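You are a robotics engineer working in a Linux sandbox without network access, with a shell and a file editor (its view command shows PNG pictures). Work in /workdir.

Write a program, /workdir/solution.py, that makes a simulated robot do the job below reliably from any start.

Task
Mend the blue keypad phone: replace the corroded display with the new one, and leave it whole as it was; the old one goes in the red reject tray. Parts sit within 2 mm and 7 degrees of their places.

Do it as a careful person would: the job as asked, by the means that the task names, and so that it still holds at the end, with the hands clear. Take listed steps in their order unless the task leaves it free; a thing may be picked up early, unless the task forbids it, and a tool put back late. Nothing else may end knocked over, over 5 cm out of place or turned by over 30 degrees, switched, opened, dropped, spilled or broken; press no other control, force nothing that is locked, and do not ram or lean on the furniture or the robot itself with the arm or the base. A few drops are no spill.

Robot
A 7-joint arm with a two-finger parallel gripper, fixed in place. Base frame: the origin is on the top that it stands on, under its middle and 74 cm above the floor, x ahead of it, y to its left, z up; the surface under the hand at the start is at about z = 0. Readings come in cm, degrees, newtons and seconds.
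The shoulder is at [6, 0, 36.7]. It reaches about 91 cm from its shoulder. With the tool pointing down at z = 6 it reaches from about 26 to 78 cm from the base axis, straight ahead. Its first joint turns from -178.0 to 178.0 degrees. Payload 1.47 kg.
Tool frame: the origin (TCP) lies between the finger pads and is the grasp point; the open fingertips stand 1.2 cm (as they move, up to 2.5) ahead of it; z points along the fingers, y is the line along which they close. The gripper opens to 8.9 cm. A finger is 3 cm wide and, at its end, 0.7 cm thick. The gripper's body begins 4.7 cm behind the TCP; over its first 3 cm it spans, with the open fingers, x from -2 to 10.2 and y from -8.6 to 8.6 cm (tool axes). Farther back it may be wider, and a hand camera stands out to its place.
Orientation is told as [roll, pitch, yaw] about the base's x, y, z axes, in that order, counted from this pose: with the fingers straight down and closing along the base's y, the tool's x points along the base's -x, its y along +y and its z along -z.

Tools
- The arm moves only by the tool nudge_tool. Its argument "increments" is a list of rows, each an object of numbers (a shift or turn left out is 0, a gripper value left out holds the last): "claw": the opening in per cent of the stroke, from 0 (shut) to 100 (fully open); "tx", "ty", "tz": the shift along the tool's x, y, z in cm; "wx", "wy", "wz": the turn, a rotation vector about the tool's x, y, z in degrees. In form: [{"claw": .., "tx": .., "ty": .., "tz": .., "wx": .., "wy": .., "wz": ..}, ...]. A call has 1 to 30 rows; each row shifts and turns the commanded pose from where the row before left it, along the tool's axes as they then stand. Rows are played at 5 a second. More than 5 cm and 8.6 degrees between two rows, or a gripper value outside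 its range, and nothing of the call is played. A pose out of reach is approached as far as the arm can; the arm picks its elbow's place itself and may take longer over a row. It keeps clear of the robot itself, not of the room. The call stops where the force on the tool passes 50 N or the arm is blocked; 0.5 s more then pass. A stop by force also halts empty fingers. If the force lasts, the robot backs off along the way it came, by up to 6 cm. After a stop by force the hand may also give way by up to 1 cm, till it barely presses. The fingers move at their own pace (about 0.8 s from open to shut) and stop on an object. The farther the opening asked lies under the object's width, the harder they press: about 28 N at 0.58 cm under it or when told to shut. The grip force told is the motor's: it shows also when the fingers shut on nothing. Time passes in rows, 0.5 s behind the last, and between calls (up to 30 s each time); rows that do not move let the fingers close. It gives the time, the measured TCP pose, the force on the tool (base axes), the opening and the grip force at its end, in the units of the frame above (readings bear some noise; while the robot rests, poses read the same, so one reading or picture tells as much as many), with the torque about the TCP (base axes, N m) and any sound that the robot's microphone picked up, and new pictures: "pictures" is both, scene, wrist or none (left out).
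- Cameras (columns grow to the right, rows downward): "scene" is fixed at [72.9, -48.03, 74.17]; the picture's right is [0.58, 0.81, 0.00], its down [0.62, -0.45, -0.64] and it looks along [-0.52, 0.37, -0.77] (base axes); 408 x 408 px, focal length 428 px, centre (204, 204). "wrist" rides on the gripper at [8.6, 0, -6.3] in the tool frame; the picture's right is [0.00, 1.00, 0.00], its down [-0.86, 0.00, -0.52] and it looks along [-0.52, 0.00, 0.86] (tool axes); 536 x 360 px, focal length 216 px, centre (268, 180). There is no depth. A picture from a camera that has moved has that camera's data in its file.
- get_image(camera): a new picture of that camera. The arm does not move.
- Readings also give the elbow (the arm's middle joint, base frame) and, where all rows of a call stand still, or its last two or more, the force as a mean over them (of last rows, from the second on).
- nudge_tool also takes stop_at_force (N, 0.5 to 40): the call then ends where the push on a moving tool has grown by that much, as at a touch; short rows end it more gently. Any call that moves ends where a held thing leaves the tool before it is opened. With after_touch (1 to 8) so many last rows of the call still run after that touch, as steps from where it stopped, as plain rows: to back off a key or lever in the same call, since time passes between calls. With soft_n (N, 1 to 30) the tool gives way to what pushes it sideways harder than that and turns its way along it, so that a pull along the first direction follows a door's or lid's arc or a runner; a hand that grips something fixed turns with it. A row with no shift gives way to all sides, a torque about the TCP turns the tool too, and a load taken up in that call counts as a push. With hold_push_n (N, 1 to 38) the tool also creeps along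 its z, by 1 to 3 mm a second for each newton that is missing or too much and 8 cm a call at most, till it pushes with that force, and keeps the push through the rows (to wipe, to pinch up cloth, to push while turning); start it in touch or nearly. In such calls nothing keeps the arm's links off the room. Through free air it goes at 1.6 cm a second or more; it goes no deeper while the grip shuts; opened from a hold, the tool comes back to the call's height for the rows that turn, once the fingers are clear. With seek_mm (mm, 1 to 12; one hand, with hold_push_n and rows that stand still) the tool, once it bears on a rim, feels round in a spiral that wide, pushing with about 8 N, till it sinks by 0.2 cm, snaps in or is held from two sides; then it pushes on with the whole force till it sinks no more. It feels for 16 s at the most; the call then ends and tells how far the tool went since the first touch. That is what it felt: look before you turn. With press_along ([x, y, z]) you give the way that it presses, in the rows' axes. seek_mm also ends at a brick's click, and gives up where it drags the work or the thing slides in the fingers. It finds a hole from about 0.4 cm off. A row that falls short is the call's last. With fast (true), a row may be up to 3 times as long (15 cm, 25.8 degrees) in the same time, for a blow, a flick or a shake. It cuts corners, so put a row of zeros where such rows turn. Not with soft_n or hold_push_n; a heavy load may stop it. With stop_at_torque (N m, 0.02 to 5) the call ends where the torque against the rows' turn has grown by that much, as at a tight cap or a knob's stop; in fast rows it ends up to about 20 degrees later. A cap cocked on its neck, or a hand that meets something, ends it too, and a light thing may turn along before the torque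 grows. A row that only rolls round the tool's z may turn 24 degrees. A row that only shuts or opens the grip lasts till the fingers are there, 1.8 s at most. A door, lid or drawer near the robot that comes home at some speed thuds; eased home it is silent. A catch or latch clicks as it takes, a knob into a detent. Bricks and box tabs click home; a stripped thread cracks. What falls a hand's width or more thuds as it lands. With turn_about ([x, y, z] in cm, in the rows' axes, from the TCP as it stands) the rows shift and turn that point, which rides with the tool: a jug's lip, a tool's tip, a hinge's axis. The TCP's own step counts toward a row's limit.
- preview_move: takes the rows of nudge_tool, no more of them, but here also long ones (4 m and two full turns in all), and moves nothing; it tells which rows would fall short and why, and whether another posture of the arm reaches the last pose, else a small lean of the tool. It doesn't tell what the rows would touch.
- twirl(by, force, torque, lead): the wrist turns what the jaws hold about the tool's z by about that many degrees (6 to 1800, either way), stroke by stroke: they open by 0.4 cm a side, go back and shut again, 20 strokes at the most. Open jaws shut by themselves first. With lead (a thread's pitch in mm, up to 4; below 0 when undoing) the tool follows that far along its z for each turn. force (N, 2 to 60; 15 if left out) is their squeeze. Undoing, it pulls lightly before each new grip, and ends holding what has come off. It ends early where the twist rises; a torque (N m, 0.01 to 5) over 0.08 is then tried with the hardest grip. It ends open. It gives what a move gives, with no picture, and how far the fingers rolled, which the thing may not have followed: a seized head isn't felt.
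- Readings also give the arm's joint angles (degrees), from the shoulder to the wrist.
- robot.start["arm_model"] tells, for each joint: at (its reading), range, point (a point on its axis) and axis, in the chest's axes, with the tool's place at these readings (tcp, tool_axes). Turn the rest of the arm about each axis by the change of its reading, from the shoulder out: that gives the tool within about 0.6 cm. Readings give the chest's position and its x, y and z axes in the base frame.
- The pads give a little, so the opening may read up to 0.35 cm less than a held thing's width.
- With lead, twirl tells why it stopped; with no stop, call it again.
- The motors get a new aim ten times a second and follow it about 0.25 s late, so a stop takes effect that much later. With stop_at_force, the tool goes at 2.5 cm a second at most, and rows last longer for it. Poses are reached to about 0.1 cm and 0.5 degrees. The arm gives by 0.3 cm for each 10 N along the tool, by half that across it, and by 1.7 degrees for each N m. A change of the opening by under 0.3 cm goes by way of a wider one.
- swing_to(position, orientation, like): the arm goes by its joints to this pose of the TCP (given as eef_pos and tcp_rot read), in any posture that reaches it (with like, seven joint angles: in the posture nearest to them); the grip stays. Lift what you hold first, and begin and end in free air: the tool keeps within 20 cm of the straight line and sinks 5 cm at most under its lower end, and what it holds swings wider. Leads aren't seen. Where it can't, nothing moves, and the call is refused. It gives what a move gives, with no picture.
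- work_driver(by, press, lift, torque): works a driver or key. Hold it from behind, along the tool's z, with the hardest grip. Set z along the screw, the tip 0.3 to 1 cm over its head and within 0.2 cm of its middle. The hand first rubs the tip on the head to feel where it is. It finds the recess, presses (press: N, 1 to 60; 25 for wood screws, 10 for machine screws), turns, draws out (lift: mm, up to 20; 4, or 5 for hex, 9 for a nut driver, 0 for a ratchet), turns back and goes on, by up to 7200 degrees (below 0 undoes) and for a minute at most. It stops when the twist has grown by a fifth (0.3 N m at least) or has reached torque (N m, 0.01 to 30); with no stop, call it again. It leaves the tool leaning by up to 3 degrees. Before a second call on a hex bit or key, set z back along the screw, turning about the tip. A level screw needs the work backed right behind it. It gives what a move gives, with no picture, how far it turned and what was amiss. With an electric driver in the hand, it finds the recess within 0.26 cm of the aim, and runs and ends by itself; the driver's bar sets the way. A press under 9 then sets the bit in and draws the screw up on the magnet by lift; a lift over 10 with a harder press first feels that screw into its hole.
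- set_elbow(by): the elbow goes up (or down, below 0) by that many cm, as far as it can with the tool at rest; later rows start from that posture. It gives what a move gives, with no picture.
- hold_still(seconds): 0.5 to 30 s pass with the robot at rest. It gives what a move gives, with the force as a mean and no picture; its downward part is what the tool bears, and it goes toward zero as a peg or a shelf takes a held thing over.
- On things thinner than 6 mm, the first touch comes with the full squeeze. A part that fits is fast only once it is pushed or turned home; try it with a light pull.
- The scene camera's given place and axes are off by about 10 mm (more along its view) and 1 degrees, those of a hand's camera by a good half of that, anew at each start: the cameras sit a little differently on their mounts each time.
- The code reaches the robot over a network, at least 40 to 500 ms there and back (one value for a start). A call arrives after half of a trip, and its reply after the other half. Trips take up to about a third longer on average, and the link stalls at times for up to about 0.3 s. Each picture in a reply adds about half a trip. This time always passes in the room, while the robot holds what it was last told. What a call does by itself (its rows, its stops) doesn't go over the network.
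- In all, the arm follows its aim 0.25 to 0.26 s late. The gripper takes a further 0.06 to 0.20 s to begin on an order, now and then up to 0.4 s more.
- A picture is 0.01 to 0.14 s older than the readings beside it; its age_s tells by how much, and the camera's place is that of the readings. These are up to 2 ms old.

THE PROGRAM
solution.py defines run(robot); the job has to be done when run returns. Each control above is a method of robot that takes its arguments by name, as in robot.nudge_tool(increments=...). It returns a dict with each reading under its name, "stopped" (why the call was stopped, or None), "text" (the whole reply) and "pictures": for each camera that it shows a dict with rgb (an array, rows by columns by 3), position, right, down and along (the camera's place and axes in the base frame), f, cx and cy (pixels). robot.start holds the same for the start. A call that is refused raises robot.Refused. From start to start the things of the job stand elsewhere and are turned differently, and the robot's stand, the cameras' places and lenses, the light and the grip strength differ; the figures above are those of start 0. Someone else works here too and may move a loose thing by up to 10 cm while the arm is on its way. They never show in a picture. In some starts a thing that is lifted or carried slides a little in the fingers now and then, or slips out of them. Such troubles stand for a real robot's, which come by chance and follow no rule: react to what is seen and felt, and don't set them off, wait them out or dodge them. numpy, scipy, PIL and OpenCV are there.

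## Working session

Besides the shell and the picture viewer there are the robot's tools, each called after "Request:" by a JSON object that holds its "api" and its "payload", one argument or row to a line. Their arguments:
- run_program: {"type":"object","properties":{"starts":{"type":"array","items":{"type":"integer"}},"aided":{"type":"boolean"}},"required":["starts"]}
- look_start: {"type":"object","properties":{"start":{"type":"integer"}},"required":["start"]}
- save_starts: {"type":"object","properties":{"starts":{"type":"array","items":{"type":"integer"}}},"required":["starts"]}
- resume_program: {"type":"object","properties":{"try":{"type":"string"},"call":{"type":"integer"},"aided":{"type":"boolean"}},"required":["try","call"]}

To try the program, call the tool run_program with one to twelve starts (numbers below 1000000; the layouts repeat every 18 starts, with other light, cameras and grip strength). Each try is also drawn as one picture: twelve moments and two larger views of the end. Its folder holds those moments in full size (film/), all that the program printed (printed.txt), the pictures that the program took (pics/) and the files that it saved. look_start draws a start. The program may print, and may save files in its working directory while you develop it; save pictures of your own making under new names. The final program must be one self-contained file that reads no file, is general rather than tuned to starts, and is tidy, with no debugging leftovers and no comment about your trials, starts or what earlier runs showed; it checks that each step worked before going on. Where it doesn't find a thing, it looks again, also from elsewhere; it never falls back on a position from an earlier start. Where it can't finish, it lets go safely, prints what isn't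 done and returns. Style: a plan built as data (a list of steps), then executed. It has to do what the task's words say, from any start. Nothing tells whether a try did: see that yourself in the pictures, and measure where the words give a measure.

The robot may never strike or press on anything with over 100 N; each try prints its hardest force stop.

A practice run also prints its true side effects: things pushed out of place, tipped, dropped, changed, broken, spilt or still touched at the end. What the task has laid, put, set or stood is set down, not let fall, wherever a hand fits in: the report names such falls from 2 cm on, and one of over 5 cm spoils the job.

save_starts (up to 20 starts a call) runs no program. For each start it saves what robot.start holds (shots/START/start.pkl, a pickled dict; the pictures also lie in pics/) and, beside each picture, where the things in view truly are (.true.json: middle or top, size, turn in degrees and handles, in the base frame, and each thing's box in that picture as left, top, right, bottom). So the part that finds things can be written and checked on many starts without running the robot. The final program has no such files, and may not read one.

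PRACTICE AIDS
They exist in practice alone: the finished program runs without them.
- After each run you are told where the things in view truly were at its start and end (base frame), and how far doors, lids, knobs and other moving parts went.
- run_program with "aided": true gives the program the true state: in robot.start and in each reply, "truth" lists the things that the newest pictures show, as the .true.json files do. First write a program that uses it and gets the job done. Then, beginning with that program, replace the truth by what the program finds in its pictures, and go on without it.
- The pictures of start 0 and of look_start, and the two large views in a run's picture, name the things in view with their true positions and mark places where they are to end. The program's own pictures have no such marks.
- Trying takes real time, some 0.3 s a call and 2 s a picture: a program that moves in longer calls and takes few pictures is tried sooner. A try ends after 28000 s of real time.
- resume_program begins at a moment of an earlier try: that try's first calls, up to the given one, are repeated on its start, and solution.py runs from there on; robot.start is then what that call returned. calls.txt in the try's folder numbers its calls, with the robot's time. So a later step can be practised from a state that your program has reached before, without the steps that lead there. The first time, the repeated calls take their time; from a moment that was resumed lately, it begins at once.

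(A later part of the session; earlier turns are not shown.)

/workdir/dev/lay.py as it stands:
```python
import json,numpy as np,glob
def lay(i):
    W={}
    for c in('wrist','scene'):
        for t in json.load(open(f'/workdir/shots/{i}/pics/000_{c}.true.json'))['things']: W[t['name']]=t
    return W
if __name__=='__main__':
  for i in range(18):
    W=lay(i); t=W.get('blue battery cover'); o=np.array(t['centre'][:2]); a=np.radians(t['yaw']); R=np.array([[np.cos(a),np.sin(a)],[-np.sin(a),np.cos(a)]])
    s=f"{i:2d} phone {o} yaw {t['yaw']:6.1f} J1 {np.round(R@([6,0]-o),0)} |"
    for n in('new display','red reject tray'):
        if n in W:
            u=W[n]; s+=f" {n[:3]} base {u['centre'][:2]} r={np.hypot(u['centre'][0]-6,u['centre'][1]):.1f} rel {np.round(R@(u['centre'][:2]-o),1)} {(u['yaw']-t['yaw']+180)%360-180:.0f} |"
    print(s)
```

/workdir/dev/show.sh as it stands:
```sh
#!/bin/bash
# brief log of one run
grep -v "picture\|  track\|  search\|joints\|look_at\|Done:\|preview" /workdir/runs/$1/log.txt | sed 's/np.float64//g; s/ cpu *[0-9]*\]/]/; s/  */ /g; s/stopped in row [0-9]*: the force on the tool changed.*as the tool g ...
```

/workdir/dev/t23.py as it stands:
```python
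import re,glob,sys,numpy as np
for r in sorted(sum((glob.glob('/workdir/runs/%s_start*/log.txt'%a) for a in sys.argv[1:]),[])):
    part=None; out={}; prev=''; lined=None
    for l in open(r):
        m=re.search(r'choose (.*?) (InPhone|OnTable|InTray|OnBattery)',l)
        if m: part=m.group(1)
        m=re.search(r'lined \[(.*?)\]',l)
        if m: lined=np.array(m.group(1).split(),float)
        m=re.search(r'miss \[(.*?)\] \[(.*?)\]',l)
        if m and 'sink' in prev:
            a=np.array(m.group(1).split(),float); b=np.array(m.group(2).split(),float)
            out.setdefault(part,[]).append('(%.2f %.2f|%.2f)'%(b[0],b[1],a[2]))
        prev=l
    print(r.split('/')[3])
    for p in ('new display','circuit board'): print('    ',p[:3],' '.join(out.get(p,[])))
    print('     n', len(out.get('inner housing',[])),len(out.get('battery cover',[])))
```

Request:
{"api": "run_program", "payload": {
  "starts": [105,107,110,111,112,113,115,116,118,120,121,122],
  "aided": true
}}

```text
start 105: the program ran to its end; ended at 395 s after 284 calls; force stops 0; side effects: none; picture: runs/052_start105/film.png
truly, at the start (base frame, cm): new display middle [1.2, -18.1, 1.6], turned 132.0 degrees; phone fascia middle [17.7, -24.7, 2.2], turned 135.0 degrees; grey inner housing middle [17.7, -24.7, 2.7], turned 135.0 degrees; blue battery cover middle [17.7, -24.7, 3.7], turned 135.0 degrees; tray top [36.6, -41.1, 0.4], turned 151.0 degrees; leaflet middle [1.9, -40.4, 13.3], turned 135.0 degrees; small parts board middle [1.2, -18.1, 0.7], turned 132.0 degrees; red reject tray middle [36.6, -41.1, 1.0], turned 151.0 degrees
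truly, at the end (base frame, cm): grey inner housing middle [17.7, -24.7, 2.7], turned 135.0 degrees; blue battery cover middle [17.7, -24.7, 3.7], turned 135.0 degrees; corroded display middle [36.6, -41.1, 0.7], turned 120.0 degrees; tray top [36.6, -41.1, 0.4], turned 151.0 degrees; leaflet middle [1.9, -40.4, 13.3], turned 135.0 degrees; small parts board middle [1.2, -18.1, 0.7], turned 132.0 degrees; red reject tray middle [36.6, -41.1, 1.0], turned 151.0 degrees
Done: find the phone.
Done: measure the phone and the room around it.
Done: find the new display.
Done: find the reject tray.
Done: take off the battery cover.
Done: take out the inner housing with the battery.
Done: lift out the circuit board.
Done: put the corroded display in the reject tray.
Done: seat the new display.
Done: put the circuit board back on its pins.
Done: snap the inner housing back.
Done: snap the battery cover back.
Done: move the hand clear.

start 107: the program ran to its end; ended at 574 s after 318 calls; force stops 0; side effects: none; picture: runs/052_start107/film.png
truly, at the start (base frame, cm): new display middle [16.7, -5.6, 1.6], turned -141.0 degrees; phone fascia middle [30.0, -5.0, 2.2], turned 180.0 degrees; grey inner housing middle [30.0, -5.0, 2.7], turned 180.0 degrees; blue battery cover middle [30.0, -5.0, 3.7], turned 180.0 degrees; tray top [52.8, 1.4, 0.4], turned -145.0 degrees; leaflet middle [29.9, -27.0, 13.3], turned 179.0 degrees; red reject tray middle [52.8, 1.4, 1.0], turned -145.0 degrees; small parts board middle [16.6, -5.6, 0.7], turned -141.0 degrees
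truly, at the end (base frame, cm): phone fascia middle [30.0, -5.0, 2.2], turned 180.0 degrees; grey inner housing middle [30.0, -5.0, 2.7], turned 180.0 degrees; blue battery cover middle [30.0, -5.0, 3.7], turned -180.0 degrees; corroded display middle [52.9, 1.2, 0.7], turned -174.0 degrees; tray top [52.9, 1.3, 0.4], turned -145.0 degrees; leaflet middle [29.9, -27.0, 13.3], turned 179.0 degrees; small parts board middle [16.6, -5.6, 0.7], turned -141.0 degrees; red reject tray middle [52.9, 1.3, 1.0], turned -145.0 degrees
Done: find the phone.
Done: measure the phone and the room around it.
Done: find the new display.
Done: find the reject tray.
Trying again: the part slipped out of the fingers.
Done: take off the battery cover.
Done: take out the inner housing with the battery.
Done: lift out the circuit board.
Done: put the corroded display in the reject tray.
Done: seat the new display.
Done: put the circuit board back on its pins.
Done: snap the inner housing back.
Done: snap the battery cover back.
Done: move the hand clear.

start 110: the program ran to its end; ended at 587 s after 339 calls; force stops 0; side effects: none; picture: runs/052_start110/film.png
truly, at the start (base frame, cm): new display middle [-7.5, -15.8, 1.6], turned 146.0 degrees; phone fascia middle [10.6, -24.7, 2.2], turned 135.0 degrees; grey inner housing middle [10.6, -24.7, 2.7], turned 135.0 degrees; blue battery cover middle [10.6, -24.7, 3.7], turned 135.0 degrees; tray top [23.9, -41.2, 0.4], turned 167.0 degrees; leaflet middle [-3.8, -41.8, 13.3], turned 135.0 degrees; red reject tray middle [23.9, -41.2, 1.0], turned 167.0 degrees; small parts board middle [-7.5, -15.8, 0.7], turned 146.0 degrees
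truly, at the end (base frame, cm): phone fascia middle [10.6, -24.7, 2.2], turned 135.0 degrees; grey inner housing middle [10.6, -24.7, 2.7], turned 135.0 degrees; blue battery cover middle [10.6, -24.7, 3.7], turned 135.0 degrees; corroded display middle [23.9, -41.1, 0.7], turned 137.0 degrees; tray top [23.9, -41.2, 0.4], turned 167.0 degrees; leaflet middle [-3.8, -41.8, 13.3], turned 135.0 degrees; red reject tray middle [23.9, -41.2, 1.0], turned 167.0 degrees; small parts board middle [-7.5, -15.8, 0.7], turned 146.0 degrees
Done: find the phone.
Done: measure the phone and the room around it.
Trying again: the hand did not get where it was sent.
Done: find the new display.
Done: find the reject tray.
Done: take off the battery cover.
Done: take out the inner housing with the battery.
Done: lift out the circuit board.
Done: put the corroded display in the reject tray.
Done: seat the new display.
Done: put the circuit board back on its pins.
Done: snap the inner housing back.
Done: snap the battery cover back.
Done: move the hand clear.

start 111: the program ran to its end; ended at 530 s after 338 calls; force stops 0; side effects: none; picture: runs/052_start111/film.png
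truly, at the start (base frame, cm): new display middle [-4.5, -16.7, 1.6], turned 120.0 degrees; grey inner housing middle [10.6, -24.7, 2.7], turned 135.0 degrees; blue battery cover middle [10.6, -24.7, 3.7], turned 135.0 degrees; tray top [25.2, -35.2, 0.4], turned 106.0 degrees; red reject tray middle [25.2, -35.2, 1.0], turned 106.0 degrees
truly, at the end (base frame, cm): phone fascia middle [10.6, -24.7, 2.2], turned 135.0 degrees; grey inner housing middle [10.6, -24.7, 2.7], turned 135.0 degrees; blue battery cover middle [10.6, -24.7, 3.7], turned 135.0 degrees; corroded display middle [25.2, -35.1, 0.7], turned 136.0 degrees; tray top [25.2, -35.2, 0.4], turned 106.0 degrees; leaflet middle [-4.4, -40.3, 13.3], turned 135.0 degrees; red reject tray middle [25.2, -35.2, 1.0], turned 106.0 degrees; small parts board middle [-4.5, -16.7, 0.7], turned 120.0 degrees
Done: find the phone.
Done: measure the phone and the room around it.
Done: find the new display.
Done: find the reject tray.
Done: take off the battery cover.
Done: take out the inner housing with the battery.
Done: lift out the circuit board.
Trying again: the fingers did not close on the corroded display.
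Trying again: the part slipped out of the fingers.
Done: put the corroded display in the reject tray.
Done: seat the new display.
Done: put the circuit board back on its pins.
Done: snap the inner housing back.
Done: snap the battery cover back.
Done: move the hand clear.

start 112: the program ran to its end; ended at 453 s after 313 calls; force stops 0; side effects: none; picture: runs/052_start112/film.png
truly, at the start (base frame, cm): new display middle [7.0, -16.1, 1.6], turned 178.0 degrees; phone fascia middle [25.0, -10.0, 2.2], turned 180.0 degrees; grey inner housing middle [25.0, -10.0, 2.7], turned 180.0 degrees; blue battery cover middle [25.0, -10.0, 3.7], turned 180.0 degrees; tray top [49.4, -13.5, 0.4], turned 162.0 degrees; red reject tray middle [49.4, -13.5, 1.0], turned 162.0 degrees
truly, at the end (base frame, cm): phone fascia middle [25.0, -10.0, 2.2], turned 180.0 degrees; grey inner housing middle [25.0, -10.0, 2.7], turned 180.0 degrees; blue battery cover middle [25.0, -10.0, 3.7], turned -180.0 degrees; corroded display middle [49.5, -13.6, 0.7], turned -167.0 degrees; tray top [49.4, -13.5, 0.4], turned 162.0 degrees; leaflet middle [25.7, -32.0, 13.3], turned 178.0 degrees; red reject tray middle [49.4, -13.5, 1.0], turned 162.0 degrees; small parts board middle [7.0, -16.1, 0.7], turned 178.0 degrees
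Done: find the phone.
Done: measure the phone and the room around it.
Done: find the new display.
Done: find the reject tray.
Done: take off the battery cover.
Done: take out the inner housing with the battery.
Done: lift out the circuit board.
Done: put the corroded display in the reject tray.
Done: seat the new display.
Done: put the circuit board back on its pins.
Done: snap the inner housing back.
Done: snap the battery cover back.
Done: move the hand clear.

start 113: the program ran to its end; ended at 398 s after 269 calls; force stops 0; side effects: none; picture: runs/052_start113/film.png
truly, at the start (base frame, cm): new display middle [-5.2, -16.7, 1.6], turned 108.0 degrees; grey inner housing middle [10.6, -24.7, 2.7], turned 135.0 degrees; blue battery cover middle [10.6, -24.7, 3.7], turned 135.0 degrees; tray top [26.2, -40.6, 0.4], turned 173.0 degrees; leaflet middle [-3.4, -41.3, 13.3], turned 136.0 degrees; red reject tray middle [26.2, -40.6, 1.0], turned 173.0 degrees; small parts board middle [-5.2, -16.7, 0.7], turned 108.0 degrees
truly, at the end (base frame, cm): phone fascia middle [10.6, -24.7, 2.2], turned 135.0 degrees; grey inner housing middle [10.6, -24.7, 2.7], turned 135.0 degrees; blue battery cover middle [10.6, -24.7, 3.7], turned 135.0 degrees; corroded display middle [26.2, -40.6, 0.7], turned 143.0 degrees; tray top [26.2, -40.6, 0.4], turned 173.0 degrees; leaflet middle [-3.4, -41.3, 13.3], turned 136.0 degrees; small parts board middle [-5.2, -16.7, 0.7], turned 108.0 degrees; red reject tray middle [26.2, -40.6, 1.0], turned 173.0 degrees
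Done: find the phone.
Done: measure the phone and the room around it.
Done: find the new display.
Done: find the reject tray.
Done: take off the battery cover.
Done: take out the inner housing with the battery.
Done: lift out the circuit board.
Done: put the corroded display in the reject tray.
Done: seat the new display.
Done: put the circuit board back on its pins.
Done: snap the inner housing back.
Done: snap the battery cover back.
Done: move the hand clear.

start 115: the program ran to its end; ended at 448 s after 359 calls; force stops 0; side effects: none; picture: runs/052_start115/film.png
truly, at the start (base frame, cm): new display middle [-2.7, -19.6, 1.6], turned 163.0 degrees; phone fascia middle [10.6, -24.7, 2.2], turned 135.0 degrees; grey inner housing middle [10.6, -24.7, 2.7], turned 135.0 degrees; blue battery cover middle [10.6, -24.7, 3.7], turned 135.0 degrees; tray top [27.5, -44.9, 0.4], turned 123.0 degrees; leaflet middle [0.2, -44.7, 13.3], turned 135.0 degrees; red reject tray middle [27.5, -44.9, 1.0], turned 123.0 degrees
truly, at the end (base frame, cm): phone fascia middle [10.6, -24.7, 2.2], turned 135.0 degrees; grey inner housing middle [10.6, -24.7, 2.7], turned 135.0 degrees; blue battery cover middle [10.6, -24.7, 3.7], turned 135.0 degrees; corroded display middle [27.5, -45.0, 0.7], turned 122.0 degrees; tray top [27.5, -44.9, 0.4], turned 123.0 degrees; leaflet middle [0.2, -44.7, 13.3], turned 135.0 degrees; small parts board middle [-2.9, -19.6, 0.7], turned 163.0 degrees; red reject tray middle [27.5, -44.9, 1.0], turned 123.0 degrees
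Done: find the phone.
Done: measure the phone and the room around it.
Done: find the new display.
Done: find the reject tray.
Done: take off the battery cover.
Done: take out the inner housing with the battery.
Done: lift out the circuit board.
Done: put the corroded display in the reject tray.
Trying again: the fingers did not get down beside the new display.
Done: seat the new display.
Done: put the circuit board back on its pins.
Done: snap the inner housing back.
Done: snap the battery cover back.
Done: move the hand clear.

start 116: the program ran to its end; ended at 363 s after 262 calls; force stops 0; side effects: none; picture: runs/052_start116/film.png
truly, at the start (base frame, cm): new display middle [6.2, -16.9, 1.6], turned 99.0 degrees; phone fascia middle [17.7, -24.7, 2.2], turned 135.0 degrees; grey inner housing middle [17.7, -24.7, 2.7], turned 135.0 degrees; blue battery cover middle [17.7, -24.7, 3.7], turned 135.0 degrees; tray top [28.2, -39.6, 0.4], turned 120.0 degrees; red reject tray middle [28.2, -39.6, 1.0], turned 120.0 degrees; leaflet middle [3.2, -41.7, 13.3], turned 134.0 degrees; small parts board middle [6.2, -16.9, 0.7], turned 99.0 degrees
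truly, at the end (base frame, cm): phone fascia middle [17.7, -24.7, 2.2], turned 135.0 degrees; grey inner housing middle [17.7, -24.7, 2.7], turned 135.0 degrees; blue battery cover middle [17.7, -24.7, 3.7], turned 135.0 degrees; corroded display middle [28.1, -39.7, 0.7], turned 150.0 degrees; tray top [28.2, -39.6, 0.4], turned 120.0 degrees; small parts board middle [6.2, -16.9, 0.7], turned 99.0 degrees; leaflet middle [3.2, -41.7, 13.3], turned 134.0 degrees; red reject tray middle [28.2, -39.6, 1.0], turned 120.0 degrees
Done: find the phone.
Done: measure the phone and the room around it.
Done: find the new display.
Done: find the reject tray.
Done: take off the battery cover.
Done: take out the inner housing with the battery.
Done: lift out the circuit board.
Done: put the corroded display in the reject tray.
Done: seat the new display.
Done: put the circuit board back on its pins.
Done: snap the inner housing back.
Done: snap the battery cover back.
Done: move the hand clear.

start 118: the program ran to its end; ended at 417 s after 269 calls; force stops 0; side effects: none; picture: runs/052_start118/film.png
truly, at the start (base frame, cm): new display middle [18.1, 2.0, 1.6], turned -104.0 degrees; phone fascia middle [24.7, 17.7, 2.2], turned -135.0 degrees; grey inner housing middle [24.7, 17.7, 2.7], turned -135.0 degrees; blue battery cover middle [24.7, 17.7, 3.7], turned -135.0 degrees; tray top [37.7, 37.7, 0.4], turned -112.0 degrees; red reject tray middle [37.7, 37.7, 1.0], turned -112.0 degrees
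truly, at the end (base frame, cm): grey inner housing middle [24.7, 17.7, 2.7], turned -135.0 degrees; blue battery cover middle [24.7, 17.7, 3.7], turned -135.0 degrees; corroded display middle [37.8, 37.7, 0.7], turned -142.0 degrees; tray top [37.7, 37.7, 0.4], turned -112.0 degrees; leaflet middle [40.6, 1.9, 13.3], turned -135.0 degrees; small parts board middle [18.1, 2.0, 0.7], turned -104.0 degrees; red reject tray middle [37.7, 37.7, 1.0], turned -112.0 degrees
Done: find the phone.
Done: measure the phone and the room around it.
Done: find the new display.
Done: find the reject tray.
Done: take off the battery cover.
Done: take out the inner housing with the battery.
Done: lift out the circuit board.
Done: put the corroded display in the reject tray.
Done: seat the new display.
Done: put the circuit board back on its pins.
Done: snap the inner housing back.
Done: snap the battery cover back.
Done: move the hand clear.

start 120: the program ran to its end; ended at 437 s after 288 calls; force stops 0; side effects: none; picture: runs/052_start120/film.png
truly, at the start (base frame, cm): new display middle [1.6, -18.1, 1.6], turned 111.0 degrees; grey inner housing middle [17.7, -24.7, 2.7], turned 135.0 degrees; blue battery cover middle [17.7, -24.7, 3.7], turned 135.0 degrees; tray top [34.8, -41.6, 0.4], turned 99.0 degrees; red reject tray middle [34.8, -41.6, 1.0], turned 99.0 degrees; leaflet middle [1.0, -39.5, 13.3], turned 135.0 degrees; small parts board middle [1.6, -18.1, 0.7], turned 111.0 degrees
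truly, at the end (base frame, cm): grey inner housing middle [17.7, -24.7, 2.7], turned 135.0 degrees; blue battery cover middle [17.7, -24.7, 3.7], turned 135.0 degrees; corroded display middle [34.9, -41.6, 0.7], turned 129.0 degrees; tray top [34.8, -41.7, 0.4], turned 99.0 degrees; leaflet middle [1.0, -39.5, 13.3], turned 135.0 degrees; small parts board middle [1.6, -18.1, 0.7], turned 111.0 degrees; red reject tray middle [34.8, -41.7, 1.0], turned 99.0 degrees
Done: find the phone.
Done: measure the phone and the room around it.
Done: find the new display.
Done: find the reject tray.
Done: take off the battery cover.
Done: take out the inner housing with the battery.
Done: lift out the circuit board.
Done: put the corroded display in the reject tray.
Done: seat the new display.
Done: put the circuit board back on its pins.
Done: snap the inner housing back.
Done: snap the battery cover back.
Done: move the hand clear.

start 121: the program ran to its end; ended at 348 s after 264 calls; force stops 0; side effects: none; picture: runs/052_start121/film.png
truly, at the start (base frame, cm): new display middle [4.8, -19.1, 1.6], turned 122.0 degrees; phone fascia middle [17.7, -24.7, 2.2], turned 135.0 degrees; grey inner housing middle [17.7, -24.7, 2.7], turned 135.0 degrees; blue battery cover middle [17.7, -24.7, 3.7], turned 135.0 degrees; tray top [32.3, -38.6, 0.4], turned 135.0 degrees; leaflet middle [5.8, -43.7, 13.3], turned 134.0 degrees; small parts board middle [4.8, -19.1, 0.7], turned 122.0 degrees; red reject tray middle [32.3, -38.6, 1.0], turned 135.0 degrees
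truly, at the end (base frame, cm): phone fascia middle [17.7, -24.7, 2.2], turned 135.0 degrees; grey inner housing middle [17.7, -24.7, 2.7], turned 135.0 degrees; blue battery cover middle [17.7, -24.7, 3.7], turned 135.0 degrees; corroded display middle [32.2, -38.6, 0.7], turned 136.0 degrees; tray top [32.3, -38.7, 0.4], turned 135.0 degrees; small parts board middle [4.8, -19.1, 0.7], turned 122.0 degrees; leaflet middle [5.8, -43.7, 13.3], turned 134.0 degrees; red reject tray middle [32.3, -38.7, 1.0], turned 135.0 degrees
Done: find the phone.
Done: measure the phone and the room around it.
Done: find the new display.
Done: find the reject tray.
Done: take off the battery cover.
Done: take out the inner housing with the battery.
Done: lift out the circuit board.
Done: put the corroded display in the reject tray.
Done: seat the new display.
Done: put the circuit board back on its pins.
Done: snap the inner housing back.
Done: snap the battery cover back.
Done: move the hand clear.

start 122: the program ran to its end; ended at 412 s after 289 calls; force stops 0; side effects: none; picture: runs/052_start122/film.png
truly, at the start (base frame, cm): new display middle [3.0, -18.1, 1.6], turned 104.0 degrees; grey inner housing middle [14.1, -28.3, 2.7], turned 135.0 degrees; blue battery cover middle [14.1, -28.3, 3.7], turned 135.0 degrees; tray top [35.2, -40.3, 0.4], turned 144.0 degrees; red reject tray middle [35.2, -40.3, 1.0], turned 144.0 degrees; leaflet middle [-4.0, -41.7, 13.3], turned 136.0 degrees; small parts board middle [3.0, -18.1, 0.7], turned 104.0 degrees
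truly, at the end (base frame, cm): grey inner housing middle [14.1, -28.3, 2.7], turned 135.0 degrees; blue battery cover middle [14.1, -28.3, 3.7], turned 135.0 degrees; corroded display middle [35.2, -40.3, 0.7], turned 143.0 degrees; tray top [35.3, -40.4, 0.4], turned 144.0 degrees; small parts board middle [3.0, -18.1, 0.7], turned 104.0 degrees; leaflet middle [-4.0, -41.7, 13.3], turned 136.0 degrees; red reject tray middle [35.3, -40.4, 1.0], turned 144.0 degrees
Done: find the phone.
Done: measure the phone and the room around it.
Done: find the new display.
Done: find the reject tray.
Done: take off the battery cover.
Done: take out the inner housing with the battery.
Done: lift out the circuit board.
Done: put the corroded display in the reject tray.
Done: seat the new display.
Done: put the circuit board back on its pins.
Done: snap the inner housing back.
Done: snap the battery cover back.
Done: move the hand clear.
```

```bash
cd /workdir; grep -n -B14 -A6 "Trying again" runs/052_start110/log.txt | cut -c1-230; echo ------; dev/show.sh 052_start111 220 | grep -B12 -A14 "did not close"; echo -----; dev/show.sh 052_start115 220 | grep -B10 -A14 "did not get down"
```

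```text
16-[   38 c 17 cpu   9]       picture wrist 
17-[   38 c 17 cpu  12]     calibrate 5 [-0.7   0.55  1.05  0.33  0.38  0.33] phone [ 10.67 -24.73   0.  ] -44.8312076037865 q [np.float64(1.07), np.float64(0.96), np.float64(0.96), np.float64(0.75), np.float64(0.87)] dir [np.floa
18-[   38 c 17 cpu  13]     track leaflet 5 q 0.86 (-1.93 12.51 0.11 yaw -0.2 tilt 0.7) from (-2.02 13.78 0.00 yaw -1.3 tilt 0.0) TRUE (-1.78 22.30 0.00 yaw -0.2 tilt 0)
19-[   38 c 17 cpu  13] PRINT Done: measure the phone and the room around it.
20-[   38 c 18 cpu  13]       picture scene 
21-[   38 c 18 cpu  14]     search new display 0.59 (19.42 6.93 -0.12 yaw 9.8 tilt 0.6) 0.53 (16.17 4.82 3.47 yaw 10.7 tilt 0.4) TRUE (19.18 6.47 1.30 yaw 10.8 tilt 0)
22-[   50 c 20 cpu  15]       joints [-82. -12. -62. 173. -40.  16. -15.]
23-[   51 c 22 cpu  15]       picture wrist 
24-[   51 c 22 cpu  15]   look_at (19.42 6.93 -0.12 yaw -135.2 tilt 0.0) 10 ('(19.32 9.71 10.00 yaw 134.8 tilt 0.4)', 'psi 41')
25-[   51 c 22 cpu  16]     search new display 0.88 (18.76 7.00 2.22 yaw 6.6 tilt 8.6) 0.76 (19.56 5.55 0.88 yaw 21.8 tilt 23.5) 0.67 (20.13 6.10 -0.25 yaw -15.2 tilt 13.5) TRUE (19.18 6.47 1.30 yaw 10.8 tilt 0)
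26-[   55 c 23 cpu  16]       ELBOW [-82. -12. -62. 173. -40.  17. -14.] 66.15 -> [-111.   -8.  -26.  174.  -17.   13.  -30.] [3.55, 0.4, 66.39]  [-0.01 -0.01  0.01]
27-[   58 c 24 cpu  16]       joints [-120.  -32.  -10.  147.   -6.   64.    5.]
28-[   59 c 25 cpu  16]       swing [-132.    0.    0.  160.    0.   20.   -0.] [-127.  -31.   -4.  147.   -2.   64.    2.] 
29-[   59 c 25 cpu  16]       preview 7 row 7 (row 7: the arm would meet the robot's body; short by 1.0 cm and 2.0 degrees; no clear posture reaches t
30:[   68 c 29 cpu  16] PRINT Trying again: the hand did not get where it was sent.
31-[   68 c 30 cpu  16]       picture scene 
32-[   68 c 30 cpu  17]     search new display 0.48 (17.59 5.98 1.19 yaw 11.7 tilt 0.9) 0.45 (15.59 4.35 3.60 yaw 27.8 tilt 0.7) TRUE (19.18 6.47 1.30 yaw 10.8 tilt 0)
33-[   74 c 32 cpu  17]       joints [-119.   -7.   -1.  175.   -1.   12.    0.]
34-[   76 c 34 cpu  17]       picture wrist 
35-[   76 c 34 cpu  17]   look_at (17.59 5.98 1.19 yaw -135.2 tilt 0.0) 10 ('(14.78 8.90 9.91 yaw 104.6 tilt 0.3)', 'psi 0')
36-[   76 c 34 cpu  18]     search new display 0.79 (19.38 6.13 0.91 yaw 11.4 tilt 2.1) 0.68 (18.01 7.70 3.22 yaw 8.4 tilt 10.6) 0.59 (19.84 5.41 0.27 yaw 25.1 tilt 10.0) TRUE (19.18 6.47 1.30 yaw 10.8 tilt 0)
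------
[ 173 c 90] feel False F 2.5 miss [-0.05 0.09 0.12] None
[ 178 c 94] reach_in False [ 0.12 0.02 -0.07 -0.2 -0.1 0.04]
[ 178 c 95] close_up [-0.02 -0. 0.01 0. -0.02 0.11] vs seen False in tool [ -0.09 0.03 -2.09 0.12 0.31 -179.85] w 5.52
[ 181 c 96] opening 3.9 4.48
[ 187 c 99] carried to (-2.66 -11.98 2.00 yaw 0.6 tilt 0.0) at (-2.62 -11.99 3.35 yaw 0.8 tilt 0.2)
[ 189 c100] feel True F 2.5 miss [-0.02 -0.13 0.01] (-2.67 -12.12 2.01 yaw 0.3 tilt 0.2)
[ 193 c103] noted circuit board (-2.65 -12.10 2.00 yaw 0.2 tilt 0.0) TRUE (-2.53 -12.12 2.00 yaw 0.0 tilt 0)
[ 198 c104] choose corroded display InTray ((3.8, 0.15, 0, 0, False, 0, 0, False, 0.0), 4.8, 'psi 31', 'InTray')
[ 202 c107] noted corroded display (-2.97 -0.03 2.00 yaw 0.0 tilt 0.0) TRUE (-2.96 0.04 2.00 yaw 0.0 tilt 0)
[ 207 c109] feel False F 2.5 miss [ 0.1 -0.14 0.1 ] None
[ 212 c113] reach_in False [-0.1 -0.12 -0.02 0.2 0.3 0.11]
[ 212 c114] close_up [-0.03 0.01 0. 0. -0.03 -0.16] vs seen False in tool [ 0.12 -0.14 -2.6 0.52 0.32 179.95] w 4.85
[ 218 c117] PRINT Trying again: the fingers did not close on the corroded display.
[ 231 c125] noted corroded display (-2.99 -0.05 2.00 yaw 0.0 tilt 0.0) TRUE (-3.03 -0.03 2.00 yaw 0.0 tilt 0)
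[ 239 c126] choose corroded display InTray ((3.8, 0.15, 0, 0, False, 0, 0, False, 0.0), 4.8, 'psi -149', 'InTray')
[ 252 c133] noted corroded display (-3.01 -0.04 2.00 yaw -0.1 tilt 0.0) TRUE (-3.03 -0.03 2.00 yaw 0.0 tilt 0)
[ 256 c135] feel False F 2.5 miss [ 0.05 -0.16 0.2 ] None
[ 258 c136] reach_in False [ 0.11 0.31 0.02 0.1 0.2 -0.18]
[ 260 c137] opening 3.1999999999999997 3.81
[ 262 c138] EVENT stopped in row 7: the held thing left the tool []
[ 265 c140] PRINT Trying again: the part slipped out of the fingers.
[ 266 c141] ELBOW [-47. 14. -16. 163. 48. 4. 115.] 63.85 -> [-47. 14. -15. 163. 48. 4. 115.] [13.27, -9.82, 63.85] [0. 0. 0.]
[ 277 c146] swing [-75. 0. 0. 160. 0. 20. 0.] [-74. -32. -1. 147. -1. 65. 1.] 
[ 286 c152] noted corroded display (-2.97 0.01 2.00 yaw -0.0 tilt 0.0) TRUE (-2.96 0.04 2.00 yaw 0.0 tilt 0)
[ 295 c153] choose corroded display InTray ((3.8, 0.15, 0, 0, False, 0, 0, False, 0.0), 4.8, 'psi 31', 'InTray')
[ 298 c156] noted corroded display (-2.98 -0.00 2.00 yaw 0.2 tilt 0.0) TRUE (-2.96 0.04 2.00 yaw 0.0 tilt 0)
[ 303 c158] feel False F 2.5 miss [-0.12 0.2 0.07] None
-----
[ 177 c106] close_up [-0.04 0. 0. 0. -0.02 0.1 ] vs seen False in tool [ 0.03 -0.05 -2.57 -0.12 0.32 179.97] w 4.82
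[ 179 c107] opening 3.1999999999999997 3.82
[ 187 c111] carried to (-26.30 2.18 0.40 yaw -12.0 tilt 0.0) at (-26.41 2.06 3.04 yaw -11.9 tilt 0.2)
[ 187 c112] noted reject tray (-26.53 2.32 0.00 yaw -12.3 tilt 0.0) TRUE (-26.19 2.22 0.00 yaw -11.8 tilt 0)
[ 191 c113] feel True F 2.5 miss [0.06 0.15 0.08] (-26.24 2.33 0.48 yaw -12.2 tilt 0.1)
[ 194 c116] noted corroded display (-26.26 2.35 0.40 yaw -13.0 tilt 0.0) TRUE (-26.26 2.29 0.40 yaw -12.8 tilt 0)
[ 213 c121] choose new display InPhone ((3.8, 0.3, -0.8, 0, False, 0, 0, False, 3.8), 4.3, 'psi 94', 'InPhone')
[ 222 c126] noted new display (13.05 5.87 1.27 yaw 28.0 tilt 0.0) TRUE (13.04 5.85 1.30 yaw 28.2 tilt 0)
[ 225 c128] feel False F 2.5 miss [-0.03 0.12 1.56] None
[ 225 c128] reach_in False [-0.03 0.12 -1.56 -0.5 0.1 0.13]
[ 226 c129] PRINT Trying again: the fingers did not get down beside the new display.
[ 240 c138] noted new display (13.20 6.07 0.66 yaw 24.9 tilt 22.4) TRUE (13.04 5.85 1.30 yaw 28.2 tilt 0)
[ 255 c142] choose new display InPhone ((3.8, 0.08, 1.5, 0, False, -25, 0, False, 7.166666666666667), 4.3, 'psi -90', 'OnTable')
[ 261 c146] noted new display (13.17 6.14 0.68 yaw 23.1 tilt 22.2) TRUE (13.04 5.85 1.30 yaw 28.2 tilt 0)
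[ 266 c148] feel True F 2.5 miss [ 0.07 -0.01 -0.21] None
[ 268 c149] opening 3.1999999999999997 3.79
[ 277 c153] carried to (-15.00 1.50 0.00 yaw 35.0 tilt 0.0) at (-14.91 1.39 3.17 yaw 35.3 tilt 0.3)
[ 280 c154] feel True F 2.5 miss [ 0.04 -0.02 0.37] (-14.95 1.50 0.36 yaw 34.6 tilt 0.3)
[ 283 c157] noted new display (-14.73 1.41 0.00 yaw 37.9 tilt 0.0) TRUE (-14.73 1.42 0.00 yaw 37.2 tilt 0)
[ 287 c158] choose new display InPhone ((3.8, 0.15, 0, 0, False, 0, 0, False, 0.0), 4.8, 'psi 62', 'InPhone')
[ 299 c165] noted new display (-14.74 1.40 0.00 yaw 37.7 tilt 0.0) TRUE (-14.73 1.42 0.00 yaw 37.2 tilt 0)
[ 303 c167] feel False F 2.5 miss [-0.04 0.12 0.37] None
[ 307 c171] reach_in False [-0.1 0.07 0.06 0. -0.3 0.08]
[ 308 c172] opening 3.1999999999999997 3.81
[ 315 c175] carried to (-3.00 0.00 2.00 yaw -0.0 tilt 0.0) at (-3.13 0.22 3.42 yaw 0.1 tilt 0.1)
```

```bash
cd /workdir; python dev/t23.py 052; grep -h EVENT runs/052_start*/log.txt | sed 's/.*EVENT//' | sed 's/[0-9.]\+/N/g' | cut -c1-200 | sort | uniq -c | sort -rn | head -30
```

```text
052_start105
     new (-0.01 -0.01|0.09) (0.03 0.03|-0.02)
     cir (-0.07 0.06|0.21) (0.02 -0.01|-0.08)
     n 1 1
052_start107
     new (0.00 0.01|-0.01)
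     cir (-0.02 -0.04|0.01)
     n 1 1
052_start110
     new (-0.02 0.01|0.08)
     cir (-0.10 0.07|0.25) (-0.06 0.07|0.28) (0.10 0.08|0.27) (-0.14 0.05|0.28) (-0.01 -0.01|-0.03)
     n 1 1
052_start111
     new (-0.01 0.01|-0.05)
     cir (0.05 -0.03|-0.03)
     n 1 1
052_start112
     new (-0.12 -0.04|0.14) (-0.02 0.05|0.09)
     cir (-0.06 0.05|-0.01)
     n 1 1
052_start113
     new (-0.01 -0.05|0.01)
     cir (0.06 -0.06|-0.05)
     n 1 1
052_start115
     new (0.02 0.02|0.07)
     cir (-0.01 -0.03|-0.02)
     n 1 1
052_start116
     new (-0.00 -0.03|0.04)
     cir (0.02 0.02|0.03)
     n 1 1
052_start118
     new (-0.03 0.00|-0.06)
     cir (0.02 0.05|0.35) (-0.04 -0.01|0.04)
     n 1 1
052_start120
     new (-0.05 0.06|0.09) (-0.05 -0.01|0.12) (0.06 -0.01|-0.05)
     cir (0.02 0.06|0.01)
     n 1 1
052_start121
     new (0.04 -0.01|0.10)
     cir (0.02 0.01|0.15) (0.02 -0.01|-0.02)
     n 1 1
052_start122
     new (0.00 0.00|0.02)
     cir (0.03 -0.04|-0.03)
     n 1 1
     24  stopped in row N: the force on the tool changed by as much as was asked; the commanded pose now lies on the row's line, as far along as the tool got ['heard: snap']
     24  None ['heard: pop']
      2  stopped in row N: the held thing left the tool; the commanded pose is now the measured one []
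```

```bash
cd /workdir; grep -n -B22 -A26 "did not get down" runs/052_start115/log.txt | sed 's/np.float64//g' | cut -c1-250; sed -n 120,140p runs/052_start115/calls.txt | cut -c1-250
```

```text
159-[  204 c118 cpu  45]       preview 19 row 18 (row 18: the arm would meet the robot's body; short by 1.9 cm and 0.0 degrees; no clear posture reaches
160-[  204 c118 cpu  46]       preview 23 row 22 (row 22: the arm would meet the robot's body; short by 2.2 cm and 0.0 degrees; no clear posture reaches
161-[  204 c118 cpu  46]       preview 16 row 15 (row 15: the arm would meet the robot's body; short by 1.9 cm and 0.0 degrees; no clear posture reaches
162-[  208 c119 cpu  46]       preview 19 row 18 (row 18: the arm would meet the robot's body; short by 1.9 cm and 0.0 degrees; no clear posture reaches
163-[  208 c119 cpu  46]       preview 23 row 22 (row 22: the arm would meet the robot's body; short by 2.2 cm and 0.0 degrees; no clear posture reaches
164-[  208 c119 cpu  47]       preview 24 row 23, 24 (row 23: the arm would meet the robot's body; short by 2.3 cm and 0.0 degrees; no clear posture rea
165-[  210 c120 cpu  47]       preview 19 row 18 (row 18: the arm would meet the robot's body; short by 1.6 cm and 0.0 degrees; no clear posture reaches
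166-[  210 c120 cpu  47]       preview 26 row 25 (row 25: the arm would meet the robot's body; short by 1.6 cm and 0.0 degrees; no clear posture reaches
167-[  210 c120 cpu  48]       preview 29 row 28 (row 28: the arm would meet the robot's body; short by 2.0 cm and 0.0 degrees; no clear posture reaches
168-[  210 c120 cpu  48]       preview 17 row 16 (row 16: the arm would meet the robot's body; short by 1.7 cm and 0.0 degrees; no clear posture reaches
169-[  213 c121 cpu  48]       preview 19 row 18 (row 18: the arm would meet the robot's body; short by 1.5 cm and 0.0 degrees; no clear posture reaches
170-[  213 c121 cpu  48]       preview 26 row 25 (row 25: the arm would meet the robot's body; short by 1.6 cm and 0.0 degrees; another posture of the a
171-[  213 c121 cpu  49]       preview 29 row 28 (row 28: the arm would meet the robot's body; short by 1.8 cm and 0.0 degrees; no clear posture reaches
172-[  213 c121 cpu  49]       preview 27 row 26 (row 26: the arm would meet the robot's body; short by 1.9 cm and 0.0 degrees; no clear posture reaches
173-[  213 c121 cpu  49]       preview 21 row 20 (row 20: the arm would meet the robot's body; short by 1.5 cm and 0.0 degrees; another posture of the a
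174-[  213 c121 cpu  49]   choose new display InPhone ((3.8, 0.3, -0.8, 0, False, 0, 0, False, 3.8), 4.3, 'psi 94', 'InPhone')
175-[  222 c125 cpu  49]       joints [-111.   -2.   -1.  179.   -3.    3.  -93.]
176-[  222 c126 cpu  49]       picture wrist 
177-[  222 c126 cpu  50]     track new display 1 q 0.87 (13.03 5.86 1.28 yaw 27.9 tilt 0.9) from (13.05 5.84 1.27 yaw 27.7 tilt 0.0) TRUE (13.04 5.85 1.30 yaw 28.2 tilt 0)
178-[  222 c126 cpu  50]     noted new display (13.05 5.87 1.27 yaw 28.0 tilt 0.0) TRUE (13.04 5.85 1.30 yaw 28.2 tilt 0)
179-[  225 c128 cpu  50]     feel False F 2.5 miss [-0.03  0.12  1.56] None
180-[  225 c128 cpu  50]     reach_in False [-0.03  0.12 -1.56 -0.5   0.1   0.13]
181:[  226 c129 cpu  50] PRINT Trying again: the fingers did not get down beside the new display.
182-[  230 c131 cpu  50]       joints [-119.   -7.    3.  175.    1.   12.  -27.]
183-[  232 c133 cpu  50]       picture wrist 
184-[  232 c133 cpu  50]   look_at (13.05 5.87 1.27 yaw -134.8 tilt 0.0) 10 ('(13.04 8.76 9.91 yaw 135.4 tilt 0.1)', 'psi 27')
185-[  232 c133 cpu  51]     search new display 0.64 (11.45 7.43 4.15 yaw 27.2 tilt 8.3) 0.63 (13.53 5.56 -0.24 yaw 25.8 tilt 5.6) 0.54 (13.17 6.09 0.62 yaw 4.1 tilt 6.3) TRUE (13.04 5.85 1.30 yaw 28.2 tilt 0)
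186-[  232 c133 cpu  52]     track new display 1 q 0.64 (12.81 6.28 1.20 yaw 26.2 tilt 9.7) from (13.05 5.87 1.27 yaw 28.0 tilt 0.0) TRUE (13.04 5.85 1.30 yaw 28.2 tilt 0)
187-[  238 c136 cpu  52]       joints [-126.   -8.   18.  175.   12.   13.   60.]
188-[  240 c138 cpu  52]       picture wrist 
189-[  240 c138 cpu  52]   look_at (12.81 6.28 1.20 yaw -134.8 tilt 0.0) 10 ('(11.41 7.72 10.05 yaw 45.4 tilt 0.2)', 'psi -68')
190-[  240 c138 cpu  53]     search new display 0.84 (12.62 5.55 -0.57 yaw 22.8 tilt 13.3) 0.72 (13.07 4.37 -0.24 yaw 44.2 tilt 25.8) TRUE (13.04 5.85 1.30 yaw 28.2 tilt 0)
191-[  240 c138 cpu  53]     track new display 1 q 0.82 (13.21 6.30 2.31 yaw 25.8 tilt 9.8) from (13.05 5.87 1.27 yaw 28.0 tilt 0.0) TRUE (13.04 5.85 1.30 yaw 28.2 tilt 0)
192-[  240 c138 cpu  54]     track new display 2 q 0.75 (12.94 6.12 0.96 yaw 23.7 tilt 14.8) from (12.81 6.28 1.20 yaw 26.2 tilt 9.7) TRUE (13.04 5.85 1.30 yaw 28.2 tilt 0)
193-[  240 c138 cpu  54]     track new display 2 q 0.74 (12.86 6.01 1.69 yaw 25.6 tilt 10.8) from (11.45 7.43 4.15 yaw 27.2 tilt 8.3) TRUE (13.04 5.85 1.30 yaw 28.2 tilt 0)
194-[  240 c138 cpu  54]     track new display 2 q 0.78 (13.11 6.06 0.75 yaw 24.5 tilt 18.4) from (13.53 5.56 -0.24 yaw 25.8 tilt 5.6) TRUE (13.04 5.85 1.30 yaw 28.2 tilt 0)
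195-[  240 c138 cpu  54]     track new display 2 q 0.74 (12.94 6.23 0.99 yaw 18.1 tilt 13.2) from (13.17 6.09 0.62 yaw 4.1 tilt 6.3) TRUE (13.04 5.85 1.30 yaw 28.2 tilt 0)
196-[  240 c138 cpu  55]     track new display 2 q 0.77 (13.11 6.05 0.74 yaw 23.8 tilt 18.5) from (12.62 5.55 -0.57 yaw 22.8 tilt 13.3) TRUE (13.04 5.85 1.30 yaw 28.2 tilt 0)
197-[  240 c138 cpu  55]     track new display 2 q 0.75 (12.88 5.98 1.68 yaw 25.6 tilt 9.9) from (13.21 6.30 2.31 yaw 25.8 tilt 9.8) TRUE (13.04 5.85 1.30 yaw 28.2 tilt 0)
198-[  240 c138 cpu  55]     track new display 2 q 0.70 (13.08 5.72 1.04 yaw 27.8 tilt 11.6) from (13.07 4.37 -0.24 yaw 44.2 tilt 25.8) TRUE (13.04 5.85 1.30 yaw 28.2 tilt 0)
199-[  240 c138 cpu  56]     track new display 2 q 0.78 (13.18 6.10 0.69 yaw 24.2 tilt 22.1) from (13.11 6.06 0.75 yaw 24.5 tilt 18.4) TRUE (13.04 5.85 1.30 yaw 28.2 tilt 0)
200-[  240 c138 cpu  56]     track new display 2 q 0.78 (13.19 6.09 0.69 yaw 24.7 tilt 22.1) from (13.18 6.10 0.69 yaw 24.2 tilt 22.1) TRUE (13.04 5.85 1.30 yaw 28.2 tilt 0)
201-[  240 c138 cpu  56]     track new display 2 q 0.78 (13.20 6.07 0.66 yaw 24.9 tilt 22.4) from (13.19 6.09 0.69 yaw 24.7 tilt 22.1) TRUE (13.04 5.85 1.30 yaw 28.2 tilt 0)
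202-[  240 c138 cpu  56]     noted new display (13.20 6.07 0.66 yaw 24.9 tilt 22.4) TRUE (13.04 5.85 1.30 yaw 28.2 tilt 0)
203-[  248 c139 cpu  58]       preview 7 row 6 (row 6: the arm would meet the robot's body; short by 3.6 cm and 0.0 degrees; another posture of the arm
204-[  248 c139 cpu  58]       preview 9 row 8 (row 8: the arm would meet the robot's body; short by 3.5 cm and 0.0 degrees; another posture of the arm
205-[  248 c139 cpu  58]       preview 10 row 9 (row 9: the arm would meet the robot's body; short by 3.6 cm and 0.0 degrees; another posture of the arm
206-[  248 c139 cpu  58]       preview 7 row 6 (row 6: the arm would meet the robot's body; short by 3.6 cm and 0.0 degrees; another posture of the arm
207-[  248 c139 cpu  59]       preview 7 row 6 (row 6: the arm would meet the robot's body; short by 1.9 cm and 0.0 degrees; another posture of the arm
120 170.6 s nudge_tool
121 171.8 s nudge_tool
122 171.9 s get_image
123 173.8 s nudge_tool
124 176.2 s nudge_tool
125 177.3 s nudge_tool
126 177.4 s get_image
127 179.4 s nudge_tool
128 181.8 s nudge_tool
129 182.7 s nudge_tool
130 183.6 s preview_move
131 185.7 s nudge_tool
132 187.1 s nudge_tool
133 187.3 s get_image
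134 190.6 s nudge_tool
135 192.0 s nudge_tool
136 193.9 s nudge_tool
137 194.0 s get_image
138 196.2 s preview_move
139 196.6 s preview_move
140 196.9 s preview_move
```

```bash
cd /workdir; grep -n -B6 -A3 "did not close" runs/052_start111/log.txt | sed 's/np.float64//g' | cut -c1-250; sed -n 108,120p runs/052_start111/calls.txt | cut -c1-350; ls runs/052_start111
```

```text
131-[  202 c107 cpu  37]     noted corroded display (-2.97 -0.03 2.00 yaw 0.0 tilt 0.0) TRUE (-2.96 0.04 2.00 yaw 0.0 tilt 0)
132-[  207 c109 cpu  37]     feel False F 2.5 miss [ 0.1  -0.14  0.1 ] None
133-[  212 c113 cpu  37]     reach_in False [-0.1  -0.12 -0.02  0.2   0.3   0.11]
134-[  212 c114 cpu  37]       picture wrist 
135-[  212 c114 cpu  38]     track corroded display 1 q 0.93 (-3.00 -0.02 2.00 yaw -0.1 tilt 0.0) from (-2.97 -0.03 2.00 yaw 0.0 tilt 0.0) TRUE (-2.96 0.04 2.00 yaw 0.0 tilt 0)
136-[  212 c114 cpu  38]   close_up [-0.03  0.01  0.    0.   -0.03 -0.16] vs seen False in tool [  0.12  -0.14  -2.6    0.52   0.32 179.95] w 4.85
137:[  218 c117 cpu  38] PRINT Trying again: the fingers did not close on the corroded display.
138-[  222 c119 cpu  38]       joints [-47.  -5. -31. 171. -10.  14.  22.]
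139-[  224 c121 cpu  38]       picture wrist 
140-[  224 c121 cpu  38]   look_at (-2.97 -0.03 2.00 yaw -135.0 tilt 0.0) 10 ('(-1.64 -1.47 9.99 yaw 135.1 tilt 0.2)', 'psi -15')
108 166.8 s nudge_tool
109 168.4 s nudge_tool
110 168.8 s get_image
111 170.8 s nudge_tool
112 173.2 s nudge_tool
113 174.4 s nudge_tool
114 175.6 s nudge_tool
115 176.8 s nudge_tool
116 178.0 s nudge_tool
117 178.3 s get_image
118 180.6 s nudge_tool
119 183.2 s nudge_tool
120 184.4 s nudge_tool
009.pkl
014.pkl
017.pkl
020.pkl
023.pkl
024.pkl
029.pkl
037.pkl
038.pkl
043.pkl
046.pkl
050.pkl
054.pkl
064.pkl
068.pkl
075.pkl
084.pkl
088.pkl
095.pkl
103.pkl
107.pkl
114.pkl
121.pkl
125.pkl
133.pkl
149.pkl
152.pkl
156.pkl
166.pkl
170.pkl
174.pkl
187.pkl
190.pkl
198.pkl
207.pkl
209.pkl
213.pkl
222.pkl
233.pkl
235.pkl
239.pkl
248.pkl
260.pkl
262.pkl
266.pkl
275.pkl
283.pkl
285.pkl
calls.txt
film
film.png
log.txt
pics
printed.txt
solution.py
```

```bash
cd /workdir; cat dev/vt.py; cat dev/ed.py; ls runs | cut -c1-3 | uniq | tr '\n' ' '; nproc
```

```text
import sys,glob,pickle,time; sys.path.insert(0,'/workdir/dev')
for f in ("p1","p2","p3","p4","p5"): exec(open(f'/workdir/src/{f}.py').read())
np.set_printoptions(precision=2,suppress=True,linewidth=200)
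def toolpose(l):
    T=np.eye(4); T[:3,:3]=Rotation.from_euler('xyz',l['tcp_rot'],degrees=True).as_matrix()@np.diag([-1.,1,-1]); T[:3,3]=l['eef_pos']; return T
def mkview(d,cam):
    v=View(d['pic'],cam); v.tool=toolpose(d['last']); v.truth={t['name']:t for t in d.get('truth') or []}
    for b in fingers(d['last']['width']): v.hide(place(v.tool,corners(b)),2)
    return v
def lv(f,cam):
    v=mkview(pickle.load(open(f,'rb')),cam); v.name=f; return v
def draw(v,items,k=3,crop=None,mask=True):
    im=cv2.resize(np.clip(v.rgb,0,255).astype(np.uint8)[...,::-1],None,fx=k,fy=k,interpolation=cv2.INTER_CUBIC)
    if mask:
        c,_=cv2.findContours(cv2.resize((v.open==0).astype(np.uint8),None,fx=k,fy=k),cv2.RETR_LIST,cv2.CHAIN_APPROX_SIMPLE); cv2.drawContours(im,c,-1,(255,0,255),1)
    for sh,T in items:
        i,px,n=visible_edges(sh,T,v)
        for p,nn in zip(px,n):
            t=nn[::-1]*[1,-1]*1.2
            cv2.line(im,tuple(np.round(((p-t)*k-.5)*16).astype(int)),tuple(np.round(((p+t)*k-.5)*16).astype(int)),(0,255,0),1,cv2.LINE_AA,4)
    if crop: im=im[crop[1]*k:crop[3]*k,crop[0]*k:crop[2]*k]
    return np.ascontiguousarray(im)
def grid(ims,cols,out='/workdir/a.png'):
    h=max(i.shape[0] for i in ims);w=max(i.shape[1] for i in ims)
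    M=np.zeros((h*((len(ims)+cols-1)//cols),w*cols,3),np.uint8)
    for k,i in enumerate(ims): M[h*(k//cols):h*(k//cols)+i.shape[0],w*(k%cols):w*(k%cols)+i.shape[1]]=i
    cv2.imwrite(out,M)
def old_calibrate(views,T,cam,free_phone=True):
    for v in views: v.own=track(PHONE,T,[v],(.6,.6,.5,1,1,2))[0]
    M=[measure_edges(PHONE,v.own,v,1.5) for v in views]
    for it in range(3):
        def err(x):
            E=cam.error@twist(x[:6]); P=T@pose(x[6],x[7],yaw=x[8]) if free_phone else T
            return np.concatenate([edge_errors(PHONE,P,v,m,v.given@E) for v,m in zip(views,M)])
        r=least_squares(err,np.zeros(9),loss='soft_l1',f_scale=.4); x=r.x
        cam.error=cam.error@twist(x[:6]); T=T@pose(x[6],x[7],yaw=x[8]) if free_phone else T
        M=[measure_edges(PHONE,T,v,1.5) for v in views]
    return T,np.median(np.abs(r.fun))

from lay import lay
def startviews(i):
    s=pickle.load(open(f'/workdir/shots/{i}/start.pkl','rb'))
    sc=View(s['pictures']['scene'],Camera()); wr=mkview(dict(pic=s['pictures']['wrist'],last=s),Camera())
    return s,sc,wr
def tpose(t,z=None):
    return pose(t['centre'][0],t['centre'][1],t['foot_top_z'][0] if z is None else z,yaw=t['yaw'])
def err(T,F,sym=360):
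    o=offset(T,F); h=(heading(F)-heading(T)+sym/2)%sym-sym/2
    return np.r_[place(inverse(T),F[None,:3,3])[0],h,tilt(F)]
def rv(f,hide_load=False):
    d=pickle.load(open(f,'rb')); cam=Camera(); cam.error=d['error']; cam.table=d['table']; v=View(d['pic'],cam); v.d=d; v.tool=d['pose']; v.name=f
    v.truth={t['name']:t for t in d.get('truth') or []}
    for b in fingers(d['width']): v.hide(place(v.tool,corners(b)),4)
    return v

def sub(path, old, new, count=1):
    path='/workdir/src/'+path+'.py'; s=open(path).read()
    assert s.count(old)==count, (path, old, s.count(old))
    open(path,'w').write(s.replace(old,new))
def between(path, a, b, new):
    path='/workdir/src/'+path+'.py'; s=open(path).read(); assert s.count(a)==1,(a,s.count(a)); i=s.index(a); j=s.index(b,i) if b else len(s)
    open(path,'w').write(s[:i]+new+s[j:])
002 003 004 005 006 007 008 009 010 011 012 013 014 015 016 017 018 019 020 021 022 023 024 025 026 027 028 029 030 031 032 033 034 035 036 037 038 039 040 041 044 045 046 047 048 049 050 051 052 2
```

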